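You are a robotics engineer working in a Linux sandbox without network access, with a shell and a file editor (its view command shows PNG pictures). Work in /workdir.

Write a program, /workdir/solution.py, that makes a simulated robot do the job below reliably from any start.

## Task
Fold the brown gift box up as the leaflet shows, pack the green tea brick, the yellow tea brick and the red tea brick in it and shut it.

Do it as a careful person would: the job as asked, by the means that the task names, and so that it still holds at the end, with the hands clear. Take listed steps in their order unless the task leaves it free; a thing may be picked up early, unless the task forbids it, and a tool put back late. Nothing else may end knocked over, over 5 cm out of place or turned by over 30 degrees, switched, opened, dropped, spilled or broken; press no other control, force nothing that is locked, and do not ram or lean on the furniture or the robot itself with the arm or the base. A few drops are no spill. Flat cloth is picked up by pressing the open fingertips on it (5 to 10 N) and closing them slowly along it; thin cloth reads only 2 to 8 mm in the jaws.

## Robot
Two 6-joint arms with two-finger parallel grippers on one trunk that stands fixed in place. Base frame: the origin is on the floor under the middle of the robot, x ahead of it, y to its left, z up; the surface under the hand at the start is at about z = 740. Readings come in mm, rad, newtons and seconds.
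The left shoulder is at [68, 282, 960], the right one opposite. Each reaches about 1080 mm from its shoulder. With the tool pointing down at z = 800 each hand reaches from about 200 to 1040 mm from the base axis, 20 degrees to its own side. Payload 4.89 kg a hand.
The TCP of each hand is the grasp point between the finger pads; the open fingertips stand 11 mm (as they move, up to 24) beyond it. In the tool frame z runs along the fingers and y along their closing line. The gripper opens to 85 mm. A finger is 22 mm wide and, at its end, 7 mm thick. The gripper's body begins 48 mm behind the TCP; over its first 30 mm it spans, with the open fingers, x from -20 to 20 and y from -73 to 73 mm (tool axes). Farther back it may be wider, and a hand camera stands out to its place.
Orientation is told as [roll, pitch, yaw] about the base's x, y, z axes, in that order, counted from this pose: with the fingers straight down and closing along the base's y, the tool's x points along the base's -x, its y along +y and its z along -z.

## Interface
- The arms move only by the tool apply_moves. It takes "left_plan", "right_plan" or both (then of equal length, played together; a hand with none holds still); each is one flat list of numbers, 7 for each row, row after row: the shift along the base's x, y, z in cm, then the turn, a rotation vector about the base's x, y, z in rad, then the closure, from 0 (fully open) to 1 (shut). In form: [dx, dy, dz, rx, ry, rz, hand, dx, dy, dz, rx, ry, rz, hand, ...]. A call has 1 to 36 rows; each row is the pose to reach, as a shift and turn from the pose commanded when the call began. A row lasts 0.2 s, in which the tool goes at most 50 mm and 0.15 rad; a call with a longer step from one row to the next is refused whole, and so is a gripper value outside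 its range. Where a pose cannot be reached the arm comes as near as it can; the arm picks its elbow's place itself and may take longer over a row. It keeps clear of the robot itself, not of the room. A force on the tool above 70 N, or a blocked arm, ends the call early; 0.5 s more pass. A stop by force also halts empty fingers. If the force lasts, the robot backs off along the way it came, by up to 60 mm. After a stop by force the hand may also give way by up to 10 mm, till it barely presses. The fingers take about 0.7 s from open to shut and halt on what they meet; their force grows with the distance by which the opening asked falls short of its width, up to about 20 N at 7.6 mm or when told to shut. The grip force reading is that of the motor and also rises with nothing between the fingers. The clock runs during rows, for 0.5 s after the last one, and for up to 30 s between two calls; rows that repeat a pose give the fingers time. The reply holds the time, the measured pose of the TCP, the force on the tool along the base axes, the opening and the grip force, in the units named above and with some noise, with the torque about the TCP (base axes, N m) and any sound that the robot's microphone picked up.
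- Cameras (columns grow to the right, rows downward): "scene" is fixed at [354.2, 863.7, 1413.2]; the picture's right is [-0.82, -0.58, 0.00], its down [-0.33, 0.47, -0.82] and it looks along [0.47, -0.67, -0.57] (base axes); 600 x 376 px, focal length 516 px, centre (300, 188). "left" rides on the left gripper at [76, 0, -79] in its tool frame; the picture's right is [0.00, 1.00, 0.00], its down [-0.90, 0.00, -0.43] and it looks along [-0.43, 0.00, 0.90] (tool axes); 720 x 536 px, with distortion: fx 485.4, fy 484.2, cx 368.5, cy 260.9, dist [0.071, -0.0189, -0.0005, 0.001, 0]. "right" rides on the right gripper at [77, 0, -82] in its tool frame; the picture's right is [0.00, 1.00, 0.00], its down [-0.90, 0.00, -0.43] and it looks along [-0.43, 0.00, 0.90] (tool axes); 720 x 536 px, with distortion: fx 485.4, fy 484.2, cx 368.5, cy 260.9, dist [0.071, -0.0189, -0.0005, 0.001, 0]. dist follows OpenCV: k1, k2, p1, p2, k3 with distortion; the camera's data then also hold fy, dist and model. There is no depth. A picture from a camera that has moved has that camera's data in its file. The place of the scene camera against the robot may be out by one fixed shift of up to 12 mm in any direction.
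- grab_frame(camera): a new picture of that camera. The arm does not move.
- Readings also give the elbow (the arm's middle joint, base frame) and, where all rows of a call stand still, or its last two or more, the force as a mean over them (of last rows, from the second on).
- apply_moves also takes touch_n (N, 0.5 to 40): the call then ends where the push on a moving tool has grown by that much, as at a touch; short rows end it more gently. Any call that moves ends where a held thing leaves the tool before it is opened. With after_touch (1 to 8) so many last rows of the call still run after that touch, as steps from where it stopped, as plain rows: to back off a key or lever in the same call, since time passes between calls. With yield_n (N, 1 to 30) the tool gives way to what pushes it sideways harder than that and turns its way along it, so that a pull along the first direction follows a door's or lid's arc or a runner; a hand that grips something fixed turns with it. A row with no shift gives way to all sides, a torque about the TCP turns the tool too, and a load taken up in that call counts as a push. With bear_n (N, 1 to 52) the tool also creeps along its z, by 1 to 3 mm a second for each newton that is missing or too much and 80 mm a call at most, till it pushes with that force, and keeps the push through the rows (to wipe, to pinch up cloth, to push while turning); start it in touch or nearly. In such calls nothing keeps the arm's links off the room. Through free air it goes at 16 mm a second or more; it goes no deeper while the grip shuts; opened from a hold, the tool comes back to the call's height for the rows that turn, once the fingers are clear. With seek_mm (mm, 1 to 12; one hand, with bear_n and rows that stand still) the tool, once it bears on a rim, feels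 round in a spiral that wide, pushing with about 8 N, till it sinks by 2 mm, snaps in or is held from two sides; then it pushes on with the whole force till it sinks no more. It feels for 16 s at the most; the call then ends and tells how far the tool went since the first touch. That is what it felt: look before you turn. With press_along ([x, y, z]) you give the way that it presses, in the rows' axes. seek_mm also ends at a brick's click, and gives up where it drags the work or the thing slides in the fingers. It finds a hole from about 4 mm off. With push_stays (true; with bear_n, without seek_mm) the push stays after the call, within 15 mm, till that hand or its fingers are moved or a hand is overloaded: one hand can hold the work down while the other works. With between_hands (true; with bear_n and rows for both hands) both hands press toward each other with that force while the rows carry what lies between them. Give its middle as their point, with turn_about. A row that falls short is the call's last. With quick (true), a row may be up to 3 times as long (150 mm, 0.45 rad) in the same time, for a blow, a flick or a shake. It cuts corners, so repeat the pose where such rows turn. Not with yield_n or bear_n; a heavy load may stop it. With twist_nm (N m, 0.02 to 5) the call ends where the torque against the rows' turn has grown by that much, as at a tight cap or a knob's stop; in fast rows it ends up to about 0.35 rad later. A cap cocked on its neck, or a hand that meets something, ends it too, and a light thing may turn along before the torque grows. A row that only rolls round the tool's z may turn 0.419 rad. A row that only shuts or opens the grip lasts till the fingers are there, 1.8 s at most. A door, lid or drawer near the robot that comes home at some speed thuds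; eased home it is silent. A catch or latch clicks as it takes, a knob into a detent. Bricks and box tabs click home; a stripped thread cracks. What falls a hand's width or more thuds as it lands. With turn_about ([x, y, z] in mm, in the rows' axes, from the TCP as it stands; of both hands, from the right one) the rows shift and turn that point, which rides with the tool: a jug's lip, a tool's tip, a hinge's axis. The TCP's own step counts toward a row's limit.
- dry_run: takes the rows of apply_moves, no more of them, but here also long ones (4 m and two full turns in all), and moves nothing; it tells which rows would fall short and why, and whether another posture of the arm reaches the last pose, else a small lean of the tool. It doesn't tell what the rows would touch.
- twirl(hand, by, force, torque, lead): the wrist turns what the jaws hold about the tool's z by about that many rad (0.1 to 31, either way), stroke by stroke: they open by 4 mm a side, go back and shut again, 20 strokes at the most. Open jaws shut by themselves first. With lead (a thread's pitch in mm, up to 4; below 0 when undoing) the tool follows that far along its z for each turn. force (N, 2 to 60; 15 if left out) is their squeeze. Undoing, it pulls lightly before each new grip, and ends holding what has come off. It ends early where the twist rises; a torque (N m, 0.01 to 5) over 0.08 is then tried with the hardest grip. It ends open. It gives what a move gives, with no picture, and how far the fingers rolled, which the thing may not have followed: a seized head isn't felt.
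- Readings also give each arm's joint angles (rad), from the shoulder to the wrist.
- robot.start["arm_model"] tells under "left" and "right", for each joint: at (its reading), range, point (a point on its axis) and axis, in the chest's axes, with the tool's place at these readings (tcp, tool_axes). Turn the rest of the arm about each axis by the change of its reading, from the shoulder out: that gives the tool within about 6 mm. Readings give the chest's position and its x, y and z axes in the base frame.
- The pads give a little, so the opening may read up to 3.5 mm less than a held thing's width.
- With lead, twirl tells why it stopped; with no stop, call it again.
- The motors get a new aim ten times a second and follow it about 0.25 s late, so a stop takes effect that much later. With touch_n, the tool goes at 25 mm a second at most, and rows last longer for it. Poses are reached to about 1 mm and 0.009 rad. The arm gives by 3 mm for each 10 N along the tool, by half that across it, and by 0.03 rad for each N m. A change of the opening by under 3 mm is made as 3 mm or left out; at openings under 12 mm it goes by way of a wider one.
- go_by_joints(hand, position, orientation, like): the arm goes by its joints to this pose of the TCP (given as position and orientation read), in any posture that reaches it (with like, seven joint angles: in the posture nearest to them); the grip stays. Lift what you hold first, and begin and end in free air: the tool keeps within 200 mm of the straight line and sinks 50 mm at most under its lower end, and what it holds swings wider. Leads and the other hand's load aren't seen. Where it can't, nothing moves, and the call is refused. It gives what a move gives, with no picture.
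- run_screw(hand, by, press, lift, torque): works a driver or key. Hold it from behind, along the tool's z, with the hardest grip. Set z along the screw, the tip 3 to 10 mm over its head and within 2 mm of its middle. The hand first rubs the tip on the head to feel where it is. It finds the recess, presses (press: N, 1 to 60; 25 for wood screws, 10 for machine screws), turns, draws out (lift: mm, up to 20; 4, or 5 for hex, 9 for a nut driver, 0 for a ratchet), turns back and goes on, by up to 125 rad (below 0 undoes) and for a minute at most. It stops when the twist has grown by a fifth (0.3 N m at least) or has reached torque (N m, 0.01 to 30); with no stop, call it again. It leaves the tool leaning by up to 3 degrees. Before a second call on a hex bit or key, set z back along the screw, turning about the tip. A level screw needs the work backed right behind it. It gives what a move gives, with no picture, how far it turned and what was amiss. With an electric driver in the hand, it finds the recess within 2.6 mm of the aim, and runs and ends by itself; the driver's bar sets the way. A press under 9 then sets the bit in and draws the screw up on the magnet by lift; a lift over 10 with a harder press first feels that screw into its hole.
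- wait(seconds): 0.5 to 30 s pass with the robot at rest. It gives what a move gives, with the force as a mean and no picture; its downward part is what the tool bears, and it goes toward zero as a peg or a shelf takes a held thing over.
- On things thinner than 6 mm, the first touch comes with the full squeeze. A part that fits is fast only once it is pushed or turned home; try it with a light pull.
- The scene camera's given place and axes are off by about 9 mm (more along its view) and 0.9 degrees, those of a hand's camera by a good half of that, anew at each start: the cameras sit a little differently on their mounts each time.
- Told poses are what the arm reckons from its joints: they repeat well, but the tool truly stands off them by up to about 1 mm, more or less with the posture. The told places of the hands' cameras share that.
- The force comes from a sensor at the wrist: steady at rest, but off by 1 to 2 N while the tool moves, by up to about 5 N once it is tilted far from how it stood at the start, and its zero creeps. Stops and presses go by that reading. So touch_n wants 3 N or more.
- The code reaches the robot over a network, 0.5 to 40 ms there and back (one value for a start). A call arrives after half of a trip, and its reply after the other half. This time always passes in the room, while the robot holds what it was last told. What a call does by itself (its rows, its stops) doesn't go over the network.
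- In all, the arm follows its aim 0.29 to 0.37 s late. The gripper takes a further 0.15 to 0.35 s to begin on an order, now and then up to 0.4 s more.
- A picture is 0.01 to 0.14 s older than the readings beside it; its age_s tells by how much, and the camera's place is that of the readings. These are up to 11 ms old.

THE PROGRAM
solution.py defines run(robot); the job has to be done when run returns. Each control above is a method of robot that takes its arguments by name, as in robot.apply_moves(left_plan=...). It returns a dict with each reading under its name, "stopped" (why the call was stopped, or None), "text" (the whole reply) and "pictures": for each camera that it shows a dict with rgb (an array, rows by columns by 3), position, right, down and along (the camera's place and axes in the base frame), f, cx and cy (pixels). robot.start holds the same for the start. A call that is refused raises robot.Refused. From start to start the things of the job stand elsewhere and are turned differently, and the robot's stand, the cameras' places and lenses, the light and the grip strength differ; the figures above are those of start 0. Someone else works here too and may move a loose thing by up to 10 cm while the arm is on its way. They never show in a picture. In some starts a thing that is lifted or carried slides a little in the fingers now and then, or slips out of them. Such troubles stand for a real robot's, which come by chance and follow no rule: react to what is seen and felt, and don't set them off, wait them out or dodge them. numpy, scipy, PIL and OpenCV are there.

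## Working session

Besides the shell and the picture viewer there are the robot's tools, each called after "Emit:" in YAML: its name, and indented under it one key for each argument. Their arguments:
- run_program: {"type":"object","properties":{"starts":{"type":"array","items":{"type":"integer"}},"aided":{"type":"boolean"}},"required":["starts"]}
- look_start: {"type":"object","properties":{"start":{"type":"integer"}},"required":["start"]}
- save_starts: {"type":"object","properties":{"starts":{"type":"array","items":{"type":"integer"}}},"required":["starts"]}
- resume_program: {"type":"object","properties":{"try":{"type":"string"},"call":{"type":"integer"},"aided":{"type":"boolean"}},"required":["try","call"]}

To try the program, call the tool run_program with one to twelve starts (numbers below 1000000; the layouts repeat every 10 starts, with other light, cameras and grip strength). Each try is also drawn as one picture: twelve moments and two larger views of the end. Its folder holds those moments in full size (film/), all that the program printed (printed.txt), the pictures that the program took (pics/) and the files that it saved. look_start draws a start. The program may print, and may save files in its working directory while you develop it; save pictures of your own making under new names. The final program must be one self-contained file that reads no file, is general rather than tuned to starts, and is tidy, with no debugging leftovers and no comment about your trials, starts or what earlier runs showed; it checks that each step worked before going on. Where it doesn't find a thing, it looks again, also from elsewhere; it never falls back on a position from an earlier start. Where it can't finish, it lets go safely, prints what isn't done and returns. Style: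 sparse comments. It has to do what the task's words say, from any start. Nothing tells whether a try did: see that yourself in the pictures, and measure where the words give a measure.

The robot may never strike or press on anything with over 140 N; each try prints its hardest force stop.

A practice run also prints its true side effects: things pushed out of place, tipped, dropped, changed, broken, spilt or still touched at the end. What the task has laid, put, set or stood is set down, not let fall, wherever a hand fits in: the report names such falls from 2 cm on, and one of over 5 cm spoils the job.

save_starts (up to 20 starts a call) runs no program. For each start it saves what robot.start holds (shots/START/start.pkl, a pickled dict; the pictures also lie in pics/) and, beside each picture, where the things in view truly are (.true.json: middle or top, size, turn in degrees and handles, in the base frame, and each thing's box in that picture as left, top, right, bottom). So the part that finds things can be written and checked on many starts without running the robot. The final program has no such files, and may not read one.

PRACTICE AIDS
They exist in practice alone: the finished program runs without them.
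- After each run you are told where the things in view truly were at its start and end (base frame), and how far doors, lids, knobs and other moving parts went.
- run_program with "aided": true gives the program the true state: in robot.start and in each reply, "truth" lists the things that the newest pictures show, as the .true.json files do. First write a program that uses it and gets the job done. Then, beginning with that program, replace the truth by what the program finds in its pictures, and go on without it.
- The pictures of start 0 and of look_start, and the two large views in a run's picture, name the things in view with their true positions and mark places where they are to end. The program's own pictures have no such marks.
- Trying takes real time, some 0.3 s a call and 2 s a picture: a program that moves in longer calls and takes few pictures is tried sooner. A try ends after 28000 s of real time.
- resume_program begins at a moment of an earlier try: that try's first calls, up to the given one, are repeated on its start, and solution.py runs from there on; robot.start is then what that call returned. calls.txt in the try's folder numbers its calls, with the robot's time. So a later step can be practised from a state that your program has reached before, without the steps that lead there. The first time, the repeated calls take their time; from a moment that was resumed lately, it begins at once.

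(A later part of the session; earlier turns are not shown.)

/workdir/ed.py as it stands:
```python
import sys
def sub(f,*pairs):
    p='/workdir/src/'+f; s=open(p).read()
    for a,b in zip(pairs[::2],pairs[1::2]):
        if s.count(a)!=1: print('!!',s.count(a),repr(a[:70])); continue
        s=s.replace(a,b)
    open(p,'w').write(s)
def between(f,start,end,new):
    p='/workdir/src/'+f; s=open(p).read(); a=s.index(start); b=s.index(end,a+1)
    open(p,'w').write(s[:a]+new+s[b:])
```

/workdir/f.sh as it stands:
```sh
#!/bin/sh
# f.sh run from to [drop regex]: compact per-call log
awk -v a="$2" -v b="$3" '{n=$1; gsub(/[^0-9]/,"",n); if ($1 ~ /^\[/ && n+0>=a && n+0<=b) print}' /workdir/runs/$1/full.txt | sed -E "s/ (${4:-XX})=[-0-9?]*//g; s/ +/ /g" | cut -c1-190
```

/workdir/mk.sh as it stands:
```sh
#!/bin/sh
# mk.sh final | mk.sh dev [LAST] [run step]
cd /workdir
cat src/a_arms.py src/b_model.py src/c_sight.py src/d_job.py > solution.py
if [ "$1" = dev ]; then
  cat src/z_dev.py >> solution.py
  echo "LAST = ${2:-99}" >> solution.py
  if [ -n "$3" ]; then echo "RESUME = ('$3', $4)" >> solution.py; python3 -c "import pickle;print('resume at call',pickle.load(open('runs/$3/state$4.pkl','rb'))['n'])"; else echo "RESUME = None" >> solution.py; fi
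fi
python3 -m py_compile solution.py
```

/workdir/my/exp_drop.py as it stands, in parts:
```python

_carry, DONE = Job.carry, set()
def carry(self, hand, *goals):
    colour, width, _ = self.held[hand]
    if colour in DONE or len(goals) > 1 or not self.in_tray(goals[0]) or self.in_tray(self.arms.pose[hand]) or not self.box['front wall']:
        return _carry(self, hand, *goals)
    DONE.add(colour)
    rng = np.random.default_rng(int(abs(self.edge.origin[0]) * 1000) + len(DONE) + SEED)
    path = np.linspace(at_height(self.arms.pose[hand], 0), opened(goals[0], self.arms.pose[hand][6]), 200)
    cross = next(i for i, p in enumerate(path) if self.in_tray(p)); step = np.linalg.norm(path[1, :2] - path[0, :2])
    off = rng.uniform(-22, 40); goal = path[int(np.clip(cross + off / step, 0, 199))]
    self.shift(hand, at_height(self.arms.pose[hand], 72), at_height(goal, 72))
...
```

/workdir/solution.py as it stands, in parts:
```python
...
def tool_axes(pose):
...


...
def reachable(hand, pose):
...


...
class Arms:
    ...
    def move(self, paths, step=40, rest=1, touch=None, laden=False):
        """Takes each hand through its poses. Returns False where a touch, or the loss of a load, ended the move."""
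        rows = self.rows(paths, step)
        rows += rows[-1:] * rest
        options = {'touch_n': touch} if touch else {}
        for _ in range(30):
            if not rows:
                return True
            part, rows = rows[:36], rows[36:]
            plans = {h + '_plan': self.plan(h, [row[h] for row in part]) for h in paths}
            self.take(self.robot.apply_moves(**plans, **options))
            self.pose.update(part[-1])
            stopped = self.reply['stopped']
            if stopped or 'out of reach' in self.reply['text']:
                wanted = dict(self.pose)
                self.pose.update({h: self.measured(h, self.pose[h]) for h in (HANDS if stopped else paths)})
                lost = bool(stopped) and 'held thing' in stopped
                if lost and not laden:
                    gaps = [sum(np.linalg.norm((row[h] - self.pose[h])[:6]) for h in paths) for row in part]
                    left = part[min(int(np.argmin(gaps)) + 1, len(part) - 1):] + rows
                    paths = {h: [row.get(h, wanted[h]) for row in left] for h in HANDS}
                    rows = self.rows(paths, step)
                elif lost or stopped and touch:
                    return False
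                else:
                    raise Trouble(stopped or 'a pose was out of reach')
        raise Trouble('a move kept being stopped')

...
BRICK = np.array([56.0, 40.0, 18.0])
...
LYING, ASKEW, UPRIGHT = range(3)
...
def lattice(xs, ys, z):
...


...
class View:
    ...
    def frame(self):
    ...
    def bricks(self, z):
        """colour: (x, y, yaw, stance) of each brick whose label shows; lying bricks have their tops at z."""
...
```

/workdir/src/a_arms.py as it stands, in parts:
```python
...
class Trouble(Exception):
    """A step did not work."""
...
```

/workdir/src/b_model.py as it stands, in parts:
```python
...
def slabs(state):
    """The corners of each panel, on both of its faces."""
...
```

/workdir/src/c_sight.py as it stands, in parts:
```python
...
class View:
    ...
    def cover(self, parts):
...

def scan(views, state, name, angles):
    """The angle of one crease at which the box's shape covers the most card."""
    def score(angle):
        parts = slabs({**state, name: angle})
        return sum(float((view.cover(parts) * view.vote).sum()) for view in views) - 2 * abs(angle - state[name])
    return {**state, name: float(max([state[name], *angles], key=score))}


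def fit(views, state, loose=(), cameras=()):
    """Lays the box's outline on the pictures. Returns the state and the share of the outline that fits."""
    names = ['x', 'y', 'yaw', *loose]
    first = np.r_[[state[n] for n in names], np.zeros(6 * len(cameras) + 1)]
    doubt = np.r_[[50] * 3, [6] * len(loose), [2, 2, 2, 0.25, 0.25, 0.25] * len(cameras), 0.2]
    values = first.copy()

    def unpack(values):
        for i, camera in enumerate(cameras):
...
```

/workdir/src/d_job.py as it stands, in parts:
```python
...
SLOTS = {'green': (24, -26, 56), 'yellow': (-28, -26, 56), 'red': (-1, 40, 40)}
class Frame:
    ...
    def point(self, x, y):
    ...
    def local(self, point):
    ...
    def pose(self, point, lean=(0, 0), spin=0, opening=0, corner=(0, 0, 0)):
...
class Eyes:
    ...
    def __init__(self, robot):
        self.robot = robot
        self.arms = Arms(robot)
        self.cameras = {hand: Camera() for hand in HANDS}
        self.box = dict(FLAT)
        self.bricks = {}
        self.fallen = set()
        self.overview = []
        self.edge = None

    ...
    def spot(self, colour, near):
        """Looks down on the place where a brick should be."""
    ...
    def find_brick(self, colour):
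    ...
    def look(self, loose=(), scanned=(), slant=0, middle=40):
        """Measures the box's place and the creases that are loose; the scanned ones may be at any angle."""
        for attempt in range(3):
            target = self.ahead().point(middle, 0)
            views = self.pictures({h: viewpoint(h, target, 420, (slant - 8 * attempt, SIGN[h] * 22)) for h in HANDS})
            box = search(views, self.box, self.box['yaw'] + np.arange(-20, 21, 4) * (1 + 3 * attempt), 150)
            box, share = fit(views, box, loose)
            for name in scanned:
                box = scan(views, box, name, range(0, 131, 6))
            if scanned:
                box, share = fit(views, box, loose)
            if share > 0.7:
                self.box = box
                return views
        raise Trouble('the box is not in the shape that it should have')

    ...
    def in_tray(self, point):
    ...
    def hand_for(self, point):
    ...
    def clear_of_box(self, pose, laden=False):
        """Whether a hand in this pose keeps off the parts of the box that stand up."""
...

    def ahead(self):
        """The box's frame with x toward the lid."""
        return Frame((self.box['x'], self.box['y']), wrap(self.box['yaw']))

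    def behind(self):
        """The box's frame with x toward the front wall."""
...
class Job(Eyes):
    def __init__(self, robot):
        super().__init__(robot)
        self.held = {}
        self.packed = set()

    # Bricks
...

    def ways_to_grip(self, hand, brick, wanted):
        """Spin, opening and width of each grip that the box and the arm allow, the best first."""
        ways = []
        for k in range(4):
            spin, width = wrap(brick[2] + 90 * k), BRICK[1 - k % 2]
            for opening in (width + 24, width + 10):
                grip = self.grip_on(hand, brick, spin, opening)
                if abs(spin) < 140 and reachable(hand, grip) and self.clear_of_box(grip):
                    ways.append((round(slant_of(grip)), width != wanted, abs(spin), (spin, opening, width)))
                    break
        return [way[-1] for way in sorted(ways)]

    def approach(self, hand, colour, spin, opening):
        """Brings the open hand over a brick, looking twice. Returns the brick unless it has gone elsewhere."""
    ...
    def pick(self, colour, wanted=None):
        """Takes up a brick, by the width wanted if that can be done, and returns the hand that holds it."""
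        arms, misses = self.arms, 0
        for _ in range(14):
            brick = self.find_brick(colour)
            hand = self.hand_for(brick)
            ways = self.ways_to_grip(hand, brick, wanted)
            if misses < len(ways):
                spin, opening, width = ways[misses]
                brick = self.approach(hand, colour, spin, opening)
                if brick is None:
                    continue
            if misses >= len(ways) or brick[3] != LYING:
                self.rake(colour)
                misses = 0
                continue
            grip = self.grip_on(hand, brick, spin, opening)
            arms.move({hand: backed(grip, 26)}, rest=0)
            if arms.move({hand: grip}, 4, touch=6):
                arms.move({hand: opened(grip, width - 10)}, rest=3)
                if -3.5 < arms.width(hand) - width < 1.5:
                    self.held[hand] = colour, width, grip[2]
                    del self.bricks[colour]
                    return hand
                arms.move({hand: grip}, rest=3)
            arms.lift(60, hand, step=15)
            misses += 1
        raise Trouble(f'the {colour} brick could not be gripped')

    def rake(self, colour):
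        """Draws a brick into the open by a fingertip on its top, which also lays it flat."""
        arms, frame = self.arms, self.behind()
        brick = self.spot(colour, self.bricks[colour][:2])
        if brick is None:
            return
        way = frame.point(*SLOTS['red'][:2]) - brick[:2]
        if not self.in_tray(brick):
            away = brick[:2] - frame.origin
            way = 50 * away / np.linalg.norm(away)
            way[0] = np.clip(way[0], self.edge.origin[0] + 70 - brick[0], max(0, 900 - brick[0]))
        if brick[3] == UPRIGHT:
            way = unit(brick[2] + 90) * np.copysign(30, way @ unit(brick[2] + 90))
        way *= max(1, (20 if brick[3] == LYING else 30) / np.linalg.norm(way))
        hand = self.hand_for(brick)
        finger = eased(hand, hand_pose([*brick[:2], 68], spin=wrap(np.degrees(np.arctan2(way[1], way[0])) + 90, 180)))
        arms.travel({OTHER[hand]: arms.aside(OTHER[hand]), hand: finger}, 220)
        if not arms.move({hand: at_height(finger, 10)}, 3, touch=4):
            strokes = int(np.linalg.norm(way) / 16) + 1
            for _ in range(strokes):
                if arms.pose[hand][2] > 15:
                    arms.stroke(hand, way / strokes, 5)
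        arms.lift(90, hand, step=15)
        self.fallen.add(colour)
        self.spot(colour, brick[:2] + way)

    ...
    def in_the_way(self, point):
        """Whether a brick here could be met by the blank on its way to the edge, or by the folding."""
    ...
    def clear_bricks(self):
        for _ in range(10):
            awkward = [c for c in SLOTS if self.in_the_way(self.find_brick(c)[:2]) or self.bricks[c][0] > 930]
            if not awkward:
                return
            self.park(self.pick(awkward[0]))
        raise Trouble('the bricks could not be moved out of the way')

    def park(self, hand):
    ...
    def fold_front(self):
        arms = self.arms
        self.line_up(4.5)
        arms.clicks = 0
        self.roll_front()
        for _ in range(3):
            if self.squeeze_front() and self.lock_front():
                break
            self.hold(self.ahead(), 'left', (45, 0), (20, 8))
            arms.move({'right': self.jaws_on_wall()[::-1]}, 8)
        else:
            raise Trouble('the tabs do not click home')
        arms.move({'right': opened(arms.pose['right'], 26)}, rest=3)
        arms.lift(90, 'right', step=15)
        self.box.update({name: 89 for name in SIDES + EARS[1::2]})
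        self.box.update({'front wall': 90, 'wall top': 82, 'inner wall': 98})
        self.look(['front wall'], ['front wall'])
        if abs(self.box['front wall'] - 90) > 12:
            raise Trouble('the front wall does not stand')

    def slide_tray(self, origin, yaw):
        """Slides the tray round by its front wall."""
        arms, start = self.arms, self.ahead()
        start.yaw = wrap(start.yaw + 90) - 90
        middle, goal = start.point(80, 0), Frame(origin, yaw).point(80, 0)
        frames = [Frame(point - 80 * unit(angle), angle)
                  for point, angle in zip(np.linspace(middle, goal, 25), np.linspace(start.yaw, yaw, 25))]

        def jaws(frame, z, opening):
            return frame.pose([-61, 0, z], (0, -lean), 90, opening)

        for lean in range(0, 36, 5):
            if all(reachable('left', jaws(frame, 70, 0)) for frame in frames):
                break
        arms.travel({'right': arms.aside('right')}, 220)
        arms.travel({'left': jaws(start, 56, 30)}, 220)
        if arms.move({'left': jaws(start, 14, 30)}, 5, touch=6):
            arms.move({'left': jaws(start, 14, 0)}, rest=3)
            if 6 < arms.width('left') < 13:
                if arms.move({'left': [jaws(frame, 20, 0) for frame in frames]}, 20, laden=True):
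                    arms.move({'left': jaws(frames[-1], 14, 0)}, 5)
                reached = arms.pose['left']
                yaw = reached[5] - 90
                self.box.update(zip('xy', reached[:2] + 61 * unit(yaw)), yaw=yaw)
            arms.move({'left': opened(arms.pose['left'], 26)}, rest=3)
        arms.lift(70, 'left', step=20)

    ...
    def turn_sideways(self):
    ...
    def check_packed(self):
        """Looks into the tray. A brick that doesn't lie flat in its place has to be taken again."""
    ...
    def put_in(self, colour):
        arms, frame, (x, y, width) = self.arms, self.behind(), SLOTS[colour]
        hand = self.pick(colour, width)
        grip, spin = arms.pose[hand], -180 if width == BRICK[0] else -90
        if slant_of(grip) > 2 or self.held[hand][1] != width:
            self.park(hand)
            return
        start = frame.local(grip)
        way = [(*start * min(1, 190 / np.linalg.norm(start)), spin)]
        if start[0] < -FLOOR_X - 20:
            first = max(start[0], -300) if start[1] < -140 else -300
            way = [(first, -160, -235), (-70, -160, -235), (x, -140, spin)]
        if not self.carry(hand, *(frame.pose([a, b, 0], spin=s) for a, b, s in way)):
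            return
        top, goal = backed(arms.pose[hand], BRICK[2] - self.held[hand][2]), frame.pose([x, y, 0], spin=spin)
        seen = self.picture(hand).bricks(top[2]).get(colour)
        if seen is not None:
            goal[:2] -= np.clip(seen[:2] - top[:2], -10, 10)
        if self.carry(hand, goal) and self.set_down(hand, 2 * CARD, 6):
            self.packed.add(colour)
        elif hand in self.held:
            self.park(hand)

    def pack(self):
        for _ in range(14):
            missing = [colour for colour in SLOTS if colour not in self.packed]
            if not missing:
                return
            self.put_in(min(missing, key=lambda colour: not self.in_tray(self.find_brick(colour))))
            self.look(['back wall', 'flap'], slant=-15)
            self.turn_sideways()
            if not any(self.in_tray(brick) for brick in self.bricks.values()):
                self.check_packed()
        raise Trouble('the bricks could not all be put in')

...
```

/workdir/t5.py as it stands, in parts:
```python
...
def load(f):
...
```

View /workdir/my/a.png

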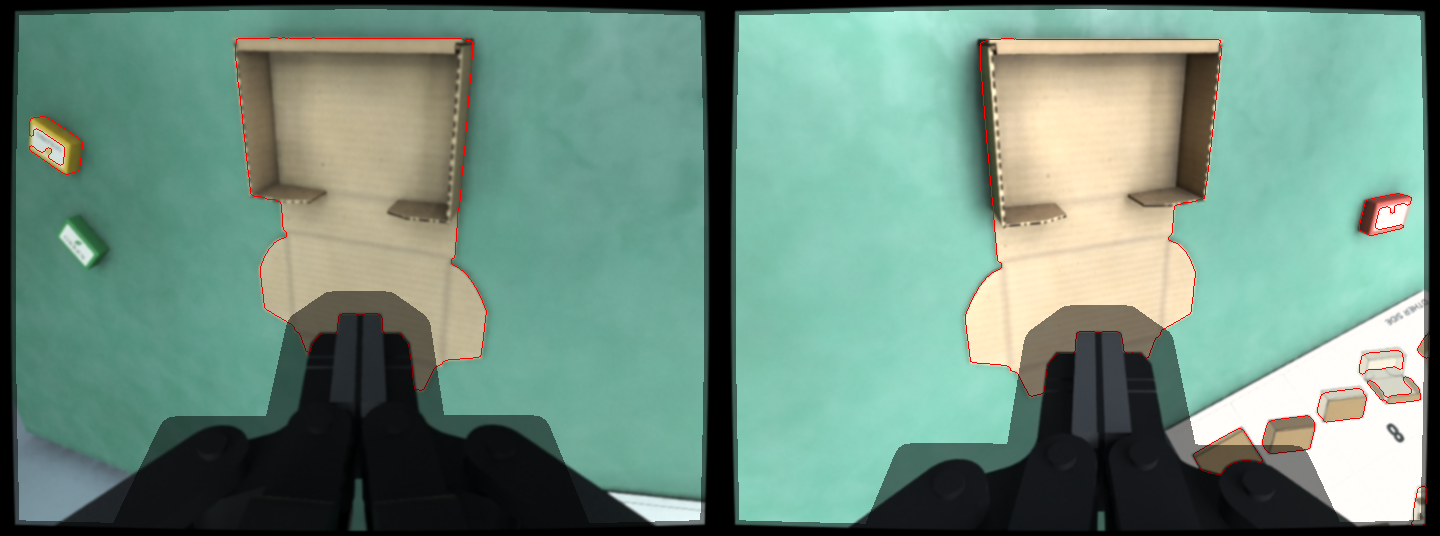

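```bash
cd /workdir; python3 - <<'E'
from ed import *
sub('d_job.py',"""            for name in scanned:
                box = scan(views, box, name, range(0, 131, 6))
            if scanned:
                box, share = fit(views, box, loose)
""","""            if scanned:
                box, share = max((box, share), fit(views, scan(views, box, scanned), loose), key=lambda found: found[1])
""","""        if abs(self.box['front wall'] - 90) > 12:
            raise Trouble('the front wall does not stand')
""","""        if self.box['front wall'] < 78:
            raise Trouble('the front wall does not stand')
        self.box['front wall'] = 90
""")
between('c_sight.py','def scan(','def fit(','''def scan(views, state, names):
    """Turns each of these creases to the angle at which the box's shape covers the most card."""
    def score(angle):
        parts = slabs({**state, name: angle})
        return sum(float((view.cover(parts) * view.vote).sum()) for view in views) - 2 * abs(angle - state[name])

    for name in names:
        state = {**state, name: float(max([state[name], *range(0, 131, 6)], key=score))}
    return state


''')
E
sh f.sh 044_start29 351 400 '[A-Z]+' ; grep -E "^  \[(35[0-9]|36[0-9]|38[0-9]|39[0-9])\]" runs/044_start29/full.txt | cut -c1-200
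```

```text
[351] l:[52 17 72] F[-0.3 -0.1 -0.7] w50.0 box[1 1] -0 
 [351] DROP red 14
 [351] >recover left
[352] l:[52 17 72] F[-0.5 -0.4 -0.6] w45.9 box[1 1] -0 
 [352] >spot red [664.9 50.7]
[353] r:[-399 83 260] F[ 0.4 -0.5 0.3] box[1 1] -0 
[354] l:[ 51 -23 184] F[-0.5 0.4 0.2] box[1 1] -0 
 [355] bricks z21 
 [355] bare z21 red [649.4 0. 134.1 0. ] err[0.4 0. 0.1] tilt180
[356] l:[ 72 105 265] F[-2.2 -0.7 -1. ] r:[-150 105 265] F[-0.9 0. 0.4] box[1 1] -0 
 [358] fit q1.00 [682.3 0.1 -89.9] err[ 1.3 -0.9 0.1]
 [358] fit q1.00 [682.3 0.1 -89.9] err[ 1.3 -0.9 0.1] |
 [358] >put_in red
[359] l:[ 0 33 127] F[-0.6 -0.1 -0.5] w64.3 r:[-399 83 260] F[0.3 0.2 0.8] box[1 1] -0 
 [360] bricks z21 
 [360] bare z21 red [649.6 -0.4 133.7 0. ] err[ 0.6 -0.4 -0.3] tilt180
[361] l:[ 0 33 40] F[-0.6 0.4 -0.2] w64.3 box[1 1] -0 
[362] l:[ 0 33 33] F[-0.1 -0.4 -0.5] w64.3 box[1 1] -0 
 [363] STOP stopped in row 6 (left hand): the force on the tool changed by as much as was asked; the commanded pose now li
[363] l:[ 0 33 20] F[-0.6 0.6 0.7] w64.3 box[1 1] -0 
[364] l:[ 0 32 61] F[-0.2 -0.4 -1.1] w64.3 box[1 1] -0 
[365] l:[ -1 33 127] F[-0.9 0.4 -0.5] w64.3 r:[-399 83 260] F[ 0.2 -0.2 0.2] box[1 1] -0 
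 [366] bricks z21 
 [366] bare z21 red [648.9 -0. 134. 0. ] err[-0.1 -0. -0. ] tilt180
[367] l:[ 0 33 39] F[-0.2 0. -0.3] w64.3 box[1 1] -0 
[368] l:[ 0 33 33] F[-0.5 -0.2 -1. ] w64.3 box[1 1] -0 
 [369] STOP stopped in row 6 (left hand): the force on the tool changed by as much as was asked; the commanded pose now li
[369] l:[ 0 33 20] F[-1.3 1.1 1.6] w64.3 box[1 1] -0 
[370] l:[ 0 33 60] F[-0.5 -0.1 -0.9] w64.3 box[1 1] -0 
[371] l:[ 0 33 127] F[-0.1 -0.2 -0.1] w79.9 r:[-399 83 260] F[0.3 0.1 0.4] box[1 1] -0 
 [372] bricks z21 
 [372] bare z21 red [649.4 0.4 133.9 0. ] err[ 0.4 0.4 -0.1] tilt180
[373] l:[ 0 33 39] F[-0.4 -0.1 -0.3] w79.9 box[1 1] -0 
[374] l:[ 0 33 33] F[-0.7 0. -0.9] w79.9 box[1 1] -0 
 [375] STOP stopped in row 6 (left hand): the force on the tool changed by as much as was asked; the commanded pose now li
[375] l:[ 0 32 20] F[-0.6 0.5 0.3] w79.9 box[1 1] -0 
[376] l:[ 0 33 59] F[-0.4 -0.2 -1. ] w79.9 box[1 1] -0 
[377] l:[ 1 33 126] F[-0.1 0.4 -0.7] w79.9 r:[-399 83 260] F[ 0.6 -0.5 0.3] box[1 1] -0 
 [378] bricks z21 
 [378] bare z21 red [649. -0.3 133.5 0. ] err[ 0. -0.3 -0.5] tilt180
[379] l:[ 0 34 38] F[-0.2 -0.1 -0.6] w79.9 box[1 1] -0 
[380] l:[ 0 33 32] F[-0.9 0.3 -0.9] w79.9 box[1 1] -0 
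 [381] STOP stopped in row 6 (left hand): the force on the tool changed by as much as was asked; the commanded pose now li
[381] l:[ 0 33 20] F[-1.1 0.4 1.3] w79.9 box[1 1] -0 
[382] l:[ 0 33 60] F[-1.3 -0.1 -1.1] w79.9 box[1 1] -0 
 [382] >rake red
 [382] >spot red [649. -0.3]
[383] r:[-399 83 260] F[ 0.5 -0.3 0.4] box[1 1] -0 
[384] l:[ -1 -6 183] F[-0.8 0.3 0.4] box[1 1] -0 
 [385] bricks z21 
 [385] bare z21 red [649.5 -0.1 -46.3 0. ] err[ 0.5 -0.1 -0.3] tilt180
[386] l:[ 0 33 68] F[-0.4 0.1 -0.8] r:[-399 83 260] F[-0.1 -0.1 0.9] box[1 1] -0 
 [387] STOP stopped in row 18 (left hand): the force on the tool changed by as much as was asked; the commanded pose now l
[387] l:[ 0 34 21] F[-0.7 -0.2 -0.3] box[1 1] -0 
[388] l:[-1 42 21] F[-0. -2.6 5.6] box[1 1] -0 
[389] l:[-3 52 20] F[-0. -2.7 5.2] box[1 1] -0 
[390] l:[-3 54 87] F[-0.5 0.2 -0.7] box[1 1] -0 
 [390] >spot red [629.6 -2.7]
[391] r:[-399 83 260] F[ 0.5 -0.5 0.5] box[1 1] -0 
[392] l:[ -3 12 184] F[ 0.1 -0.3 -0.5] box[1 1] -0 
 [393] bricks z21 
 [393] bare z21 red [630.7 -3. -46. 0. ] err[ 0.7 -0. -0. ] tilt180
 [393] >rake red
 [393] >spot red [630.7 -3. ]
[394] r:[-400 83 260] F[ 0.2 -0.7 0.8] box[1 1] -0 
[395] l:[ -4 11 184] F[-0.6 -0.3 -0.4] box[1 1] -0 
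 [396] bricks z21 
 [396] bare z21 red [630.8 -2.8 -45.5 0. ] err[0.8 0.2 0.5] tilt180
[397] l:[-2 51 68] F[-0.5 0.8 -0.3] r:[-400 83 260] F[ 0.3 -0.5 0.3] box[1 1] -0 
 [398] STOP stopped in row 19 (left hand): the force on the tool changed by as much as was asked; the commanded pose now l
[398] l:[-3 51 20] F[-0.5 0.6 1. ] box[1 1] -0 
[399] l:[-2 42 21] F[-0.6 2.3 3.2] box[1 1] -0 
[400] l:[ 0 32 20] F[-0.4 3.7 6.1] box[1 1] -0 
  [351] DROP red 14
  [351] >recover left
  [352] >spot red [664.9  50.7]
  [355] bricks z21 
  [355] bare z21 red [649.4   0.  134.1   0. ] err[0.4 0.  0.1] tilt180
  [358] fit q1.00 [682.3   0.1 -89.9] err[ 1.3 -0.9  0.1] BW=44 FL=61
  [358] fit q1.00 [682.3   0.1 -89.9] err[ 1.3 -0.9  0.1] BW=44 FL=61 | BW=46 FW=89 IW=96 LBE=87? LFE=90? LW=88 LS=90? FL=60 RBE=88 RFE=90 RW=90 RS=90 WT=83
  [358] >put_in red
  [360] bricks z21 
  [360] bare z21 red [649.6  -0.4 133.7   0. ] err[ 0.6 -0.4 -0.3] tilt180
  [363] STOP stopped in row 6 (left hand): the force on the tool changed by as much as was asked; the commanded pose now li
  [366] bricks z21 
  [366] bare z21 red [648.9  -0.  134.    0. ] err[-0.1 -0.  -0. ] tilt180
  [369] STOP stopped in row 6 (left hand): the force on the tool changed by as much as was asked; the commanded pose now li
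  [381] STOP stopped in row 6 (left hand): the force on the tool changed by as much as was asked; the commanded pose now li
  [382] >rake red
  [382] >spot red [649.   -0.3]
  [385] bricks z21 
  [385] bare z21 red [649.5  -0.1 -46.3   0. ] err[ 0.5 -0.1 -0.3] tilt180
  [387] STOP stopped in row 18 (left hand): the force on the tool changed by as much as was asked; the commanded pose now l
  [390] >spot red [629.6  -2.7]
  [393] bricks z21 
  [393] bare z21 red [630.7  -3.  -46.    0. ] err[ 0.7 -0.  -0. ] tilt180
  [393] >rake red
  [393] >spot red [630.7  -3. ]
  [396] bricks z21 
  [396] bare z21 red [630.8  -2.8 -45.5   0. ] err[0.8 0.2 0.5] tilt180
  [398] STOP stopped in row 19 (left hand): the force on the tool changed by as much as was asked; the commanded pose now l
```

```bash
cd /workdir; sh f.sh 044_start33 221 300 '[A-Z]+' | grep -v "^\[[0-9]*\] r:\[-[34]" | grep -v "bricks z21 $" | cut -c1-130
```

```text
[221] r:[ 28 -53 72] F[-0.1 -0.3 -0.1] w66.0 box[ 0 -1] -0 
 [221] DROP green 33
 [221] >recover right
[222] r:[ 28 -53 72] F[-0.3 0. -0.6] w62.0 box[ 0 -1] -0 
 [222] >spot green [783.2 27.7]
[224] l:[ 27 -81 186] F[-0.8 -0.1 -0.7] box[ 0 -1] -0 
 [225] bricks z21 green[784.7 26.9 -1.4 0. ] err[ 0.7 -0.1 -0.4] 
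[226] l:[ 71 104 264] F[ 0.2 -1.3 -0.8] r:[-151 105 265] F[-1.1 -0.2 0. ] box[ 0 -1] -0 
 [228] fit q0.97 [730.3 -0.1 -90. ] err[-0.7 -0.1 0. ]
 [228] fit q0.97 [730.3 -0.1 -90. ] err[-0.7 -0.1 0. ] |
 [228] >put_in green
 [228] >rake green
 [228] >spot green [784.7 26.9]
[230] l:[ 27 -69 187] F[-0.7 -0.2 -0.9] box[ 0 -1] -0 
 [231] bricks z21 green[784.6 26.8 -1.4 0. ] err[ 0.6 -0.2 -0.4] 
[232] l:[ 27 -55 68] F[-0.6 -0.8 -0.5] r:[-399 130 261] F[-0.8 0. -0.3] box[ 0 -1] -0 
 [233] STOP stopped in row 19 (left hand): the force on the tool changed by as much as was asked; the commanded pose now l
[233] l:[ 27 -56 21] F[-0.7 -0.7 -0.1] box[ 0 -1] -0 
[234] l:[ 23 -43 21] F[ 0.9 -3.1 4.8] box[ 0 -1] -0 
[235] l:[ 19 -30 21] F[ 1.1 -3.5 4.9] box[-4 13] -0 
[236] l:[ 15 -16 21] F[ 0.3 -3. 3.7] box[-8 26] -0 
[237] l:[11 -3 21] F[-0.1 -3.7 6.4] box[-12 39] -0 
[238] l:[ 7 11 21] F[ 0.5 -3.8 4.5] box[-16 53] -0 
[239] l:[ 3 24 21] F[ 1.1 -3.3 3.6] box[-20 66] -0 
[240] l:[-1 38 21] F[ 0.3 -3.5 4.9] box[-24 80] -0 
[241] l:[-1 39 87] F[-0.2 -0.6 -1.1] box[-24 81] -0 
 [241] >spot green [690.3 -1.1]
[243] l:[ -1 0 183] F[-0.5 -0.5 -0.2] box[-24 81] -0 
 [244] bricks z21 green[690.2 -0.9 -0.9 0. ] err[0.2 0.1 0.1] 
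[245] l:[ -1 40 126] F[-1.1 0.1 -0.5] w64.5 r:[-400 131 260] F[-0.6 -0.4 -0.4] box[-24 81] -0 
 [246] bricks z21 green[689.9 -0.9 -1. 0. ] err[-0.1 0.1 0. ] 
[247] l:[ 1 40 45] F[ 3.3 2.6 13.3] w68.0 box[-24 81] -0 
[248] l:[ 0 39 39] F[ 2.4 -0.1 8.2] w69.5 box[-37 80] -0 
 [249] STOP stopped in row 6 (left hand): the force on the tool changed by as much as was asked; the commanded pose now li
[249] l:[-2 40 24] F[-0.9 0.2 2.3] w70.8 box[-47 81] -0 
[250] l:[ 0 41 59] F[-0.6 -0.1 -1.3] w64.5 box[-47 81] -0 
 [250] >rake green
 [250] >spot green [689.9 -0.9]
[252] l:[ -1 0 183] F[-0.2 -0.3 -0.1] box[-47 81] -0 
 [253] bricks z21 green[690.6 -21.8 -0.8 0. ] err[0.6 0.2 0.2] 
[254] l:[-23 40 68] F[-0.6 -0.5 -0.3] r:[-400 131 260] F[-0. -0.1 -0.2] box[-47 81] -0 
 [255] STOP stopped in row 19 (left hand): the force on the tool changed by as much as was asked; the commanded pose now l
[255] l:[-23 39 21] F[-0.7 -0.4 0.9] box[-47 81] -0 
[256] l:[-13 40 21] F[-4.4 -0.1 4.5] box[-46 81] -0 
[257] l:[-3 40 21] F[-3.8 -0.7 5.1] box[-37 81] -0 
[258] l:[-1 40 87] F[-1.1 -0.9 -1.4] box[-36 81] -0 
 [258] >spot green [690.3 -1.1]
[260] l:[ -1 0 184] F[-1.1 -0.8 0. ] box[-36 81] -0 
 [261] bricks z21 green[689.8 -2.6 -0.9 0. ] err[0.8 0.4 0.1] 
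[262] l:[ -3 41 127] F[-0.2 -0.1 -0.7] w64.5 r:[-400 131 260] F[-0.2 0. -0.2] box[-36 81] -0 
 [263] bricks z21 green[689.6 -2.4 -1. 0. ] err[0.6 0.6 0. ] 
[264] l:[-3 41 40] F[-1.1 -0.3 -0.9] w64.8 box[-37 81] -0 
[265] l:[-3 41 33] F[-0.5 -0.2 -1.1] w64.5 box[-37 81] -0 
[266] l:[-2 40 7] F[-0.6 -0.1 -0.5] w64.5 box[-37 81] -0 
[267] l:[-2 41 9] F[-0.8 0. -0.8] w50.5 box[-42 82] -1 1
[268] l:[-2 40 7] F[-1. -0.6 -0.2] w64.5 box[-42 82] -1 
[269] l:[-2 40 60] F[-0.3 -0.7 -1.3] w64.5 box[-42 82] -1 
 [269] >rake green
 [269] >spot green [689.6 -2.4]
[271] l:[ -3 1 184] F[-0.9 0.1 -0.2] box[-42 82] -1 
 [272] bricks z21 green[689. -7.7 -1. 0. ] err[ 0. 0.3 -0. ] 
[273] l:[-8 41 68] F[-0.6 -0.7 -1.1] r:[-400 131 260] F[-0.3 0.1 -0.3] box[-42 82] -1 
 [274] STOP stopped in row 19 (left hand): the force on the tool changed by as much as was asked; the commanded pose now l
[274] l:[-8 41 21] F[-0.6 0.1 0.1] box[-42 82] -1 
[275] l:[ 1 39 21] F[-3.7 0.8 4.8] box[-34 80] -1 
[276] l:[10 37 21] F[-3.9 0.4 4.3] box[-25 78] -1 
[277] l:[12 37 87] F[-1.1 -0.4 -0.9] box[-23 78] -1 
 [277] >spot green [692.7 11.9]
[279] l:[ 12 -2 184] F[-1. -0.7 -0.5] box[-23 78] -1 
 [280] bricks z21 green[693.2 11.2 -0.8 0. ] err[0.2 0.2 0.2] 
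[281] l:[ 11 38 127] F[-0.3 -0.1 -0.7] w50.5 r:[-400 131 260] F[-0.4 0.1 -0.5] box[-23 78] -1 
 [282] bricks z21 green[693.1 11.4 -1.1 0. ] err[ 0.1 0.4 -0.1] 
[283] l:[13 37 45] F[ 3.3 3. 12.3] w53.5 box[-24 78] -1 
[284] l:[12 37 37] F[ 1.7 -0.9 5.7] w55.2 box[-38 78] -1 
 [285] STOP stopped in row 7 (left hand): the force on the tool changed by as much as was asked; the commanded pose now li
[285] l:[11 37 21] F[ 0.2 -0.1 0.9] w50.5 box[-46 78] -2 
[286] l:[12 37 59] F[-0.6 -0.8 -1.6] w50.5 box[-46 78] -2 
 [286] >rake green
 [286] >spot green [693.1 11.4]
[288] l:[ 12 -2 183] F[-1. -0.8 -0.5] box[-46 78] -2 
 [289] bricks z21 green[693.8 -13.2 -1.8 0. ] err[0.8 0.8 0.2] 
[290] l:[-12 37 67] F[-1. -0.7 -0.7] r:[-400 131 260] F[-0.4 0. -0.4] box[-46 78] -2 
 [291] STOP stopped in row 19 (left hand): the force on the tool changed by as much as was asked; the commanded pose now l
[291] l:[-12 37 21] F[-1. -0.7 0.2] box[-46 78] -2 
[292] l:[-5 40 21] F[-4.5 -1. 6. ] box[-40 80] -2 
[293] l:[ 5 42 21] F[-4.1 -0.8 5. ] box[-30 83] -2 
[294] l:[ 7 43 88] F[-0.9 -0.5 -0.8] box[-29 83] -2 
 [294] >spot green [688.2 6. ]
[296] l:[ 6 2 183] F[-0.7 -0.7 -0.2] box[-29 83] -2 
 [297] bricks z21 green[688.2 5.3 -2. 0. ] err[0.2 0.3 0. ] 
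[298] l:[ 5 42 127] F[-0.6 -0.2 -0.5] w64.5 r:[-400 131 260] F[-0.5 -0.3 0.2] box[-29 83] -2 
 [299] bricks z21 green[687.9 5. -2.1 0. ] err[-0.1 0. -0.1] 
[300] l:[ 5 42 39] F[-0.7 -0.2 -0.5] w64.5 box[-29 83] -2 
```

```bash
cd /workdir; python3 - <<'E'
from ed import *
sub('d_job.py',
"""    def ahead(self):
        \"\"\"The box's frame with x toward the lid.\"\"\"""",
"""    def clear_of_bricks(self, pose, colour):
        \"\"\"Whether fingers in this pose keep off all bricks but the one of this colour.\"\"\"
        tray, half = self.behind(), pose[6] / 2 + 8
        fingers = lattice((-11, 11), (-half, half), 0) @ tool_axes(pose).T + pose[:3]
        others = [Frame(brick[:2], brick[2]) for name, brick in self.bricks.items() if name != colour]
        others += [Frame(tray.point(*SLOTS[name][:2]), tray.yaw + 90) for name in self.packed]
        return not any((np.abs(other.local(fingers)) < BRICK[:2] / 2 + 1.5).all(1).any() for other in others)

    def ahead(self):
        \"\"\"The box's frame with x toward the lid.\"\"\"""",
"""        self.fallen = set()
        self.overview""","""        self.fallen = set()
        self.packed = set()
        self.overview""",
"""        self.held = {}
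        self.packed = set()
""","""        self.held = {}
""",
"""    def ways_to_grip(self, hand, brick, wanted):
        \"\"\"Spin, opening and width of each grip that the box and the arm allow, the best first.\"\"\"
        ways = []
""","""    def ways_to_grip(self, hand, colour, wanted):
        \"\"\"Spin, opening and width of each grip that the arm and the things nearby allow, the best first.\"\"\"
        brick, ways = self.bricks[colour], []
""",
"""                if abs(spin) < 140 and reachable(hand, grip) and self.clear_of_box(grip):
""","""                free = self.clear_of_box(grip) and self.clear_of_bricks(grip, colour)
                if free and abs(spin) < 140 and reachable(hand, grip):
""",
"""        \"\"\"Takes up a brick, by the width wanted if that can be done, and returns the hand that holds it.\"\"\"
        arms, misses = self.arms, 0
        for _ in range(14):
            brick = self.find_brick(colour)
            hand = self.hand_for(brick)
            ways = self.ways_to_grip(hand, brick, wanted)
            if misses < len(ways):
                spin, opening, width = ways[misses]
                brick = self.approach(hand, colour, spin, opening)
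                if brick is None:
                    continue
            if misses >= len(ways) or brick[3] != LYING:
                self.rake(colour)
                misses = 0
                continue
""","""        \"\"\"Takes up a brick, by the width wanted if it can, and returns the hand. Else it only frees the brick.\"\"\"
        arms, misses = self.arms, 0
        for _ in range(8):
            hand = self.hand_for(self.find_brick(colour))
            ways = self.ways_to_grip(hand, colour, wanted)
            if misses >= min(len(ways), 2):
                break
            spin, opening, width = ways[misses]
            brick = self.approach(hand, colour, spin, opening)
            if brick is None:
                continue
            if brick[3] != LYING:
                break
""",
"""        raise Trouble(f'the {colour} brick could not be gripped')
""","""        self.rake(colour)
        return None
""",
"self.spot(colour, self.bricks[colour][:2])\n        if brick is None:","self.spot(colour, self.find_brick(colour)[:2])\n        if brick is None:",
"""        way *= max(1, (20 if brick[3] == LYING else 30) / np.linalg.norm(way))
""","""        way *= np.clip(np.linalg.norm(way), 10 if brick[3] == LYING else 30, 47) / np.linalg.norm(way)
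""",
"""        for _ in range(10):
            awkward = [c for c in SLOTS if self.in_the_way(self.find_brick(c)[:2]) or self.bricks[c][0] > 930]
            if not awkward:
                return
            self.park(self.pick(awkward[0]))
""","""        for _ in range(20):
            awkward = [c for c in SLOTS if self.in_the_way(self.find_brick(c)[:2]) or self.bricks[c][0] > 930]
            if not awkward:
                return
            hand = self.pick(awkward[0])
            if hand:
                self.park(hand)
            else:
                self.look()
""",
"""        hand = self.pick(colour, width)
        grip, spin""","""        hand = self.pick(colour, width)
        if not hand:
            return
        grip, spin""",
"""        for _ in range(14):
            missing""","""        for _ in range(30):
            missing""",
"""            self.turn_sideways()
            if not any(self.in_tray(brick) for brick in self.bricks.values()):
                self.check_packed()
""","""            loose = [colour for colour, brick in self.bricks.items() if self.in_tray(brick)]
            self.turn_sideways()
            for colour in loose:
                self.spot(colour, self.ahead().origin)
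            if not loose:
                self.check_packed()
""",
"""        def jaws(frame, z, opening):
            return frame.pose([-61, 0, z], (0, -lean), 90, opening)
""","""        low = 25 if self.packed or any(map(self.in_tray, self.bricks.values())) else 14

        def jaws(frame, z, opening):
            return frame.pose([-61, 0, z], (0, -lean), 90, opening)
""",
"""np.linspace(start.yaw, yaw, 25))]

        low""","""np.linspace(start.yaw, yaw, 25))]
        low""",
"jaws(start, 14, 30)","jaws(start, low, 30)","jaws(start, 14, 0)","jaws(start, low, 0)","jaws(frame, 20, 0) for","jaws(frame, low + 6, 0) for","jaws(frames[-1], 14, 0)","jaws(frames[-1], low, 0)")
E
sh mk.sh dev 99 044_start33 11;  cat my/exp_drop.py >> solution.py; echo "SEED = 0" >> solution.py; python3 -c "
import pickle
for s in (29,25,26): print(s,pickle.load(open(f'runs/044_start{s}/state11.pkl','rb'))['n'])"; sh f.sh 044_start26 311 362 '[A-Z]+' | grep -v "^\[[0-9]*\] l:\[[ 0-9-]*26[01]" | grep -v "bricks z[0-9]* $" | cut -c1-110
```

```text
resume at call 208
29 210
25 219
26 237
[311] r:[ -35 -159 9] F[-2.8 -1.5 -0.9] w40.0 box[ 1 -1] 0 
 [311] >park right
 [312] TEXT ['heard: thud']
 [312] STOP stopped in row 12 (right hand): the held thing left the tool; the commanded pose is now the measur
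[312] r:[-138 -161 175] F[-2.2 -1. -0.1] w30.1 box[ 1 -1] 0 
 [312] >recover right
[313] r:[-137 -161 175] F[-1.8 -1.3 -0.7] w45.9 box[ 1 -1] 0 
 [313] >spot yellow [ 939.8 -137.7]
[315] r:[-137 -136 186] F[-1.8 -0.9 -0.6] box[ 1 -1] 0 
 [316] bare z18 yellow [936.5 -94.7 181. 0. ] err[-0.5 0.3 -0. ] tilt180
[317] l:[ 71 105 265] F[-0.2 0.9 0.1] r:[-152 105 265] F[-1.6 -2.1 -0.4] box[ 1 -1] 0 
 [319] fit q0.99 [778.8 0.2 -90. ] err[-1.2 -0.8 -0. ]
 [319] fit q0.99 [778.8 0.2 -90. ] err[-1.2 -0.8 -0. ] |
[320] r:[-400 179 260] F[-1.1 -0.7 -0.5] box[ 1 -1] 0 
[321] l:[ 0 -13 140] F[-0.6 0.1 0.2] box[ 1 -1] 0 
 [322] bare z21 green [804.6 23.9 -0.5 0. ] err[-0.4 -0.1 -0.5] tilt180
 [322] >put_in yellow
 [322] >rake yellow
 [322] >spot yellow [936.5 -94.7]
[324] r:[ -95 -132 186] F[-2.2 -0.6 -0.5] box[ 1 -1] 0 
 [325] bare z18 yellow [936.6 -95.2 181.1 0. ] err[-0.4 -0.2 0.1] tilt180
 [327] STOP stopped in row 20 (right hand): the force on the tool changed by as much as was asked; the command
[327] r:[ -95 -158 19] F[-2.3 -0.9 0.9] box[ 1 -1] 0 
[328] r:[-107 -158 19] F[ 0.5 -0.2 4.8] box[ 1 -1] 0 
[329] r:[-119 -159 19] F[ 1.1 -1.4 5.5] box[ 1 -1] 0 
[330] r:[-121 -158 86] F[-2. -0.7 -1.7] box[ 1 -1] 0 
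 [330] >spot yellow [ 936.6 -121.1]
[332] r:[-121 -133 186] F[-2.2 -1. -0.1] box[ 1 -1] 0 
 [333] bare z18 yellow [ 937.3 -120.1 181.4 0. ] err[ 0.3 -0.1 0.4] tilt180
 [333] >rake yellow
 [333] >spot yellow [ 937.3 -120.1]
[335] r:[-120 -134 186] F[-1.6 -0.7 -0.7] box[ 1 -1] 0 
 [336] bare z18 yellow [ 937.3 -120. 181.5 0. ] err[ 0.3 -0. 0.5] tilt180
 [338] STOP stopped in row 20 (right hand): the force on the tool changed by as much as was asked; the command
[338] r:[-120 -158 19] F[-2.1 -0.8 0.9] box[ 1 -1] 0 
[339] r:[-134 -159 19] F[ 1. -0.3 4.9] box[ 1 -1] 0 
[340] r:[-149 -159 19] F[ 0.4 -0.3 4.5] box[ 1 -1] 0 
[341] r:[-150 -159 87] F[-1.7 -0.8 -1.1] box[ 1 -1] 0 
 [341] >spot yellow [ 937.3 -150.2]
[343] r:[-150 -133 187] F[-2. -0.7 -0.4] box[ 1 -1] 0 
 [344] bare z18 yellow [ 938.2 -149.7 181.2 0. ] err[ 0.2 -0.7 0.2] tilt180
 [344] >rake yellow
 [344] >spot yellow [ 938.2 -149.7]
[346] r:[-150 -134 186] F[-2.4 -1.1 -0.5] box[ 1 -1] 0 
 [347] bare z18 yellow [ 937.8 -149.5 1.3 0. ] err[-0.2 -0.5 0.3] tilt180
 [349] STOP stopped in row 19 (right hand): the force on the tool changed by as much as was asked; the command
[349] r:[-149 -159 19] F[-2.3 -1. 0.3] box[ 1 -1] 0 
[350] r:[-160 -159 19] F[ 1.2 -0.9 4.9] box[ 1 -1] 0 
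[351] r:[-171 -159 19] F[ 1.4 -0.6 5.8] box[ 0 -1] 0 
[352] r:[-182 -160 19] F[ 1.9 -1.1 6.2] box[-3 -1] -1 
[353] r:[-184 -159 86] F[-1.9 -1.4 -1.6] box[-3 -1] -1 
 [353] >spot yellow [ 937.8 -183.8]
[355] r:[-184 -147 188] F[-2.1 -0.8 -0.1] box[-3 -1] -1 
 [356] bare z18 yellow [ 938.1 -183.1 181.2 0. ] err[-0.9 -2.1 0.2] tilt180
 [356] >rake yellow
 [356] >spot yellow [ 938.1 -183.1]
[358] r:[-183 -134 187] F[-2.3 -0.8 -0.3] box[-3 -1] -1 
 [359] bare z18 yellow [ 937.9 -183.1 181.5 0. ] err[-1.1 -2.1 0.5] tilt180
 [361] STOP stopped in row 20 (right hand): the force on the tool changed by as much as was asked; the command
[361] r:[-183 -159 18] F[-1.7 -1. 0.3] box[-4 -1] -1 
[362] r:[-194 -160 18] F[ 1.6 -0.5 5.8] box[-8 -2] -2 
```

Emit:
resume_program:
  try: "044_start33"
  call: 208
  aided: true

```text
start 33: the program ran to its end; ended at 1217 s after 253 calls; force stops 0; side effects: tea brick green was dropped, not set down; tea brick yellow was dropped, not set down; tea brick was let fall 6 cm into its place; tea brick was let fall 5 cm into its place; picture: runs/045_start33/film.png
truly, at the start (base frame, mm): brown gift box middle [765.0, -35.0, 741.0], turned -103.0 degrees; tea brick middle [724.0, -254.0, 749.0], turned 126.0 degrees; brown gift box inside top [767.0, -35.0, 743.0], turned -103.0 degrees; tea brick middle [1018.0, -207.0, 749.0], turned -94.0 degrees; tea brick middle [838.0, 320.0, 749.0], turned 35.0 degrees; brown gift box left front ear middle [702.0, 91.0, 741.0], turned to -0.0 degrees (shut 90.0, open 0.0); brown gift box inner wall middle [631.0, -4.0, 741.0], turned to -0.0 degrees (shut 90.0, open 0.0); brown gift box wall top middle [655.0, -10.0, 741.0], turned to -0.0 degrees (shut 90.0, open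 0.0); brown gift box front wall middle [681.0, -16.0, 741.0], turned to -0.0 degrees (shut 90.0, open 0.0); brown gift box left side middle [789.0, 72.0, 741.0], turned to 0.0 degrees (shut 90.0, open 0.0); brown gift box right side middle [741.0, -141.0, 741.0], turned to 0.0 degrees (shut 90.0, open 0.0); brown gift box right front ear middle [654.0, -121.0, 741.0], turned to -0.0 degrees (shut 90.0, open 0.0); brown gift box right back ear middle [826.0, -160.0, 741.0], turned to 0.0 degrees (shut 90.0, open 0.0); brown gift box left back ear middle [873.0, 53.0, 741.0], turned to 0.0 degrees (shut 90.0, open 0.0); brown gift box right lid wing middle [911.0, -168.0, 741.0], turned to 0.0 degrees (shut 90.0, open 0.0)
truly, at the end (base frame, mm): brown gift box middle [732.0, 2.0, 741.0], turned 180.0 degrees; brown gift box right back ear middle [671.0, -59.0, 764.0], turned to 89.4 degrees (shut 90.0, open 0.0); brown gift box right front ear middle [674.0, 63.0, 764.0], turned to 89.6 degrees (shut 90.0, open 0.0); brown gift box right lid wing middle [650.0, -2.0, 770.0], turned to 89.6 degrees (shut 90.0, open 0.0); brown gift box right side middle [646.0, 2.0, 764.0], turned to 89.9 degrees (shut 90.0, open 0.0); brown gift box wall top middle [732.0, 63.0, 787.0], turned to 85.0 degrees (shut 90.0, open 0.0); brown gift box lid flap middle [732.0, 55.0, 769.0], turned to 86.9 degrees (shut 90.0, open 0.0); brown gift box lid middle [732.0, -5.0, 787.0], turned to 92.6 degrees (shut 90.0, open 0.0); brown gift box front wall middle [732.0, 67.0, 764.0], turned to 89.4 degrees (shut 90.0, open 0.0); brown gift box back wall middle [732.0, -63.0, 764.0], turned to 87.1 degrees (shut 90.0, open 0.0); brown gift box inner wall middle [732.0, 59.0, 765.0], turned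 to 94.1 degrees (shut 90.0, open 0.0); brown gift box left side middle [819.0, 2.0, 764.0], turned to 89.9 degrees (shut 90.0, open 0.0)
truly, parts that move: brown gift box left front ear turns from 90 (shut) to 0 (open) degrees: -0 at the start, -38.8 to 140.9 on the way, 89.6 at the end; brown gift box inner wall turns from 90 (shut) to 0 (open) degrees: -0 at the start, -0 to 108.5 on the way, 94.1 at the end; brown gift box wall top turns from 90 (shut) to 0 (open) degrees: -0 at the start, -0 to 97.8 on the way, 85 at the end; brown gift box front wall turns from 90 (shut) to 0 (open) degrees: -0 at the start, -0 to 92.2 on the way, 89.4 at the end; brown gift box left side turns from 90 (shut) to 0 (open) degrees: 0 at the start, 0 to 149 on the way, 89.9 at the end; brown gift box right side turns from 90 (shut) to 0 (open) degrees: 0 at the start, 0 to 149.4 on the way, 89.9 at the end; brown gift box right front ear turns from 90 (shut) to 0 (open) degrees: -0 at the start, -40.5 to 140.1 on the way, 89.6 at the end; brown gift box right back ear turns from 90 (shut) to 0 (open) degrees: 0 at the start, -40.5 to 149.2 on the way, 89.4 at the end
```

```bash
cd /workdir; cut -c1-150 runs/045_start33/log.txt | grep -v "fit q"
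```

```text
== 11 pack from call 208
  [208] >put_in green
  [221] DROP green 33
  [221] >recover right
  [222] >spot green [783.2  27.4]
  [228] >spot green [730.   -0.4]
  [231] >put_in green
  [231] >rake green
  [231] >spot green [783.9  25.5]
  [236] STOP stopped in row 19 (left hand): the force on the tool changed by as much as was asked; the commanded pose now l
  [240] >spot green [739.   12.8]
  [257] >spot green [729.8  -0.4]
  [260] >put_in green
  [260] >rake green
  [260] >spot green [771.   21.9]
  [265] STOP stopped in row 19 (left hand): the force on the tool changed by as much as was asked; the commanded pose now l
  [269] >spot green [725.8   8.9]
  [286] >spot green [730.7   0. ]
  [289] >put_in green
  [307] >put_in yellow
  [320] DROP yellow 40
  [320] >recover right
  [321] >spot yellow [777.2 -25.1]
  [327] >spot yellow [730.6   0.1]
  [330] >put_in yellow
  [330] >rake yellow
  [330] >spot yellow [778.  -25.5]
  [335] STOP stopped in row 19 (left hand): the force on the tool changed by as much as was asked; the commanded pose now l
  [339] >spot yellow [732.8 -12.9]
  [345] >spot yellow [730.3   0. ]
  [348] >put_in yellow
  [366] >put_in red
  [377] DROP red 12
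  [377] >recover left
  [378] >spot red [720.5  53.4]
  [381] bare z21 red [713.8  34.4 165.    1. ] err[-1.2 -0.6  4. ] tilt99
  [384] >spot red [730.3   0. ]
  [387] bare z21 red [717.7  33.4 -14.2   1. ] err[ 2.7 -1.6  4.8] tilt99
  [387] >put_in red
  [387] >rake red
  [387] >spot red [717.7  33.4]
  [390] bare z21 red [713.9  34.5 -14.7   1. ] err[-1.1 -0.5  4.3] tilt99
  [392] STOP stopped in row 5 (left hand): the force on the tool changed by as much as was asked; the commanded pose now li
  [396] >spot red [690.3  -1.1]
  [399] bare z21 red [697.2  36.3 164.7   2. ] err[ 0.2  2.3 -0.3] tilt90
  [402] >spot red [730.4   0.2]
  [405] bare z21 red [697.2  35.5 165.2   2. ] err[0.2 1.5 0.2] tilt90
  [405] >put_in red
  [405] >rake red
  [405] >spot red [697.2  35.5]
  [408] bare z21 red [697.   34.9 -15.4   2. ] err[-0.   0.9 -0.4] tilt90
  [410] STOP stopped in row 11 (left hand): the force on the tool changed by as much as was asked; the commanded pose now l
  [413] >spot red [689.   6.]
  [416] bare z21 red [689.    5.8 -15.1   0. ] err[ 0.   0.8 -0.1] tilt180
  [419] >spot red [730.6   0.2]
  [422] bare z21 red [689.5   5.6 164.3   0. ] err[ 0.5  0.6 -0.7] tilt180
  [422] >put_in red
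  [424] bare z21 red [689.4   5.7 164.7   0. ] err[ 0.4  0.7 -0.3] tilt180
  [440] bare z21 red [690.1  -0.8 180.4   0. ] err[0.1 0.2 0.4] tilt180
== 12 shut from call 440
END 461 486s BW=87 FW=89 IW=94 LBE=89? LFE=90 LW=89? LS=90? LID=93 FL=87 RBE=89 RFE=90 RW=90 RS=90 WT=85
```

```bash
cd /workdir; sh mk.sh dev
```

```text
(no output)
```

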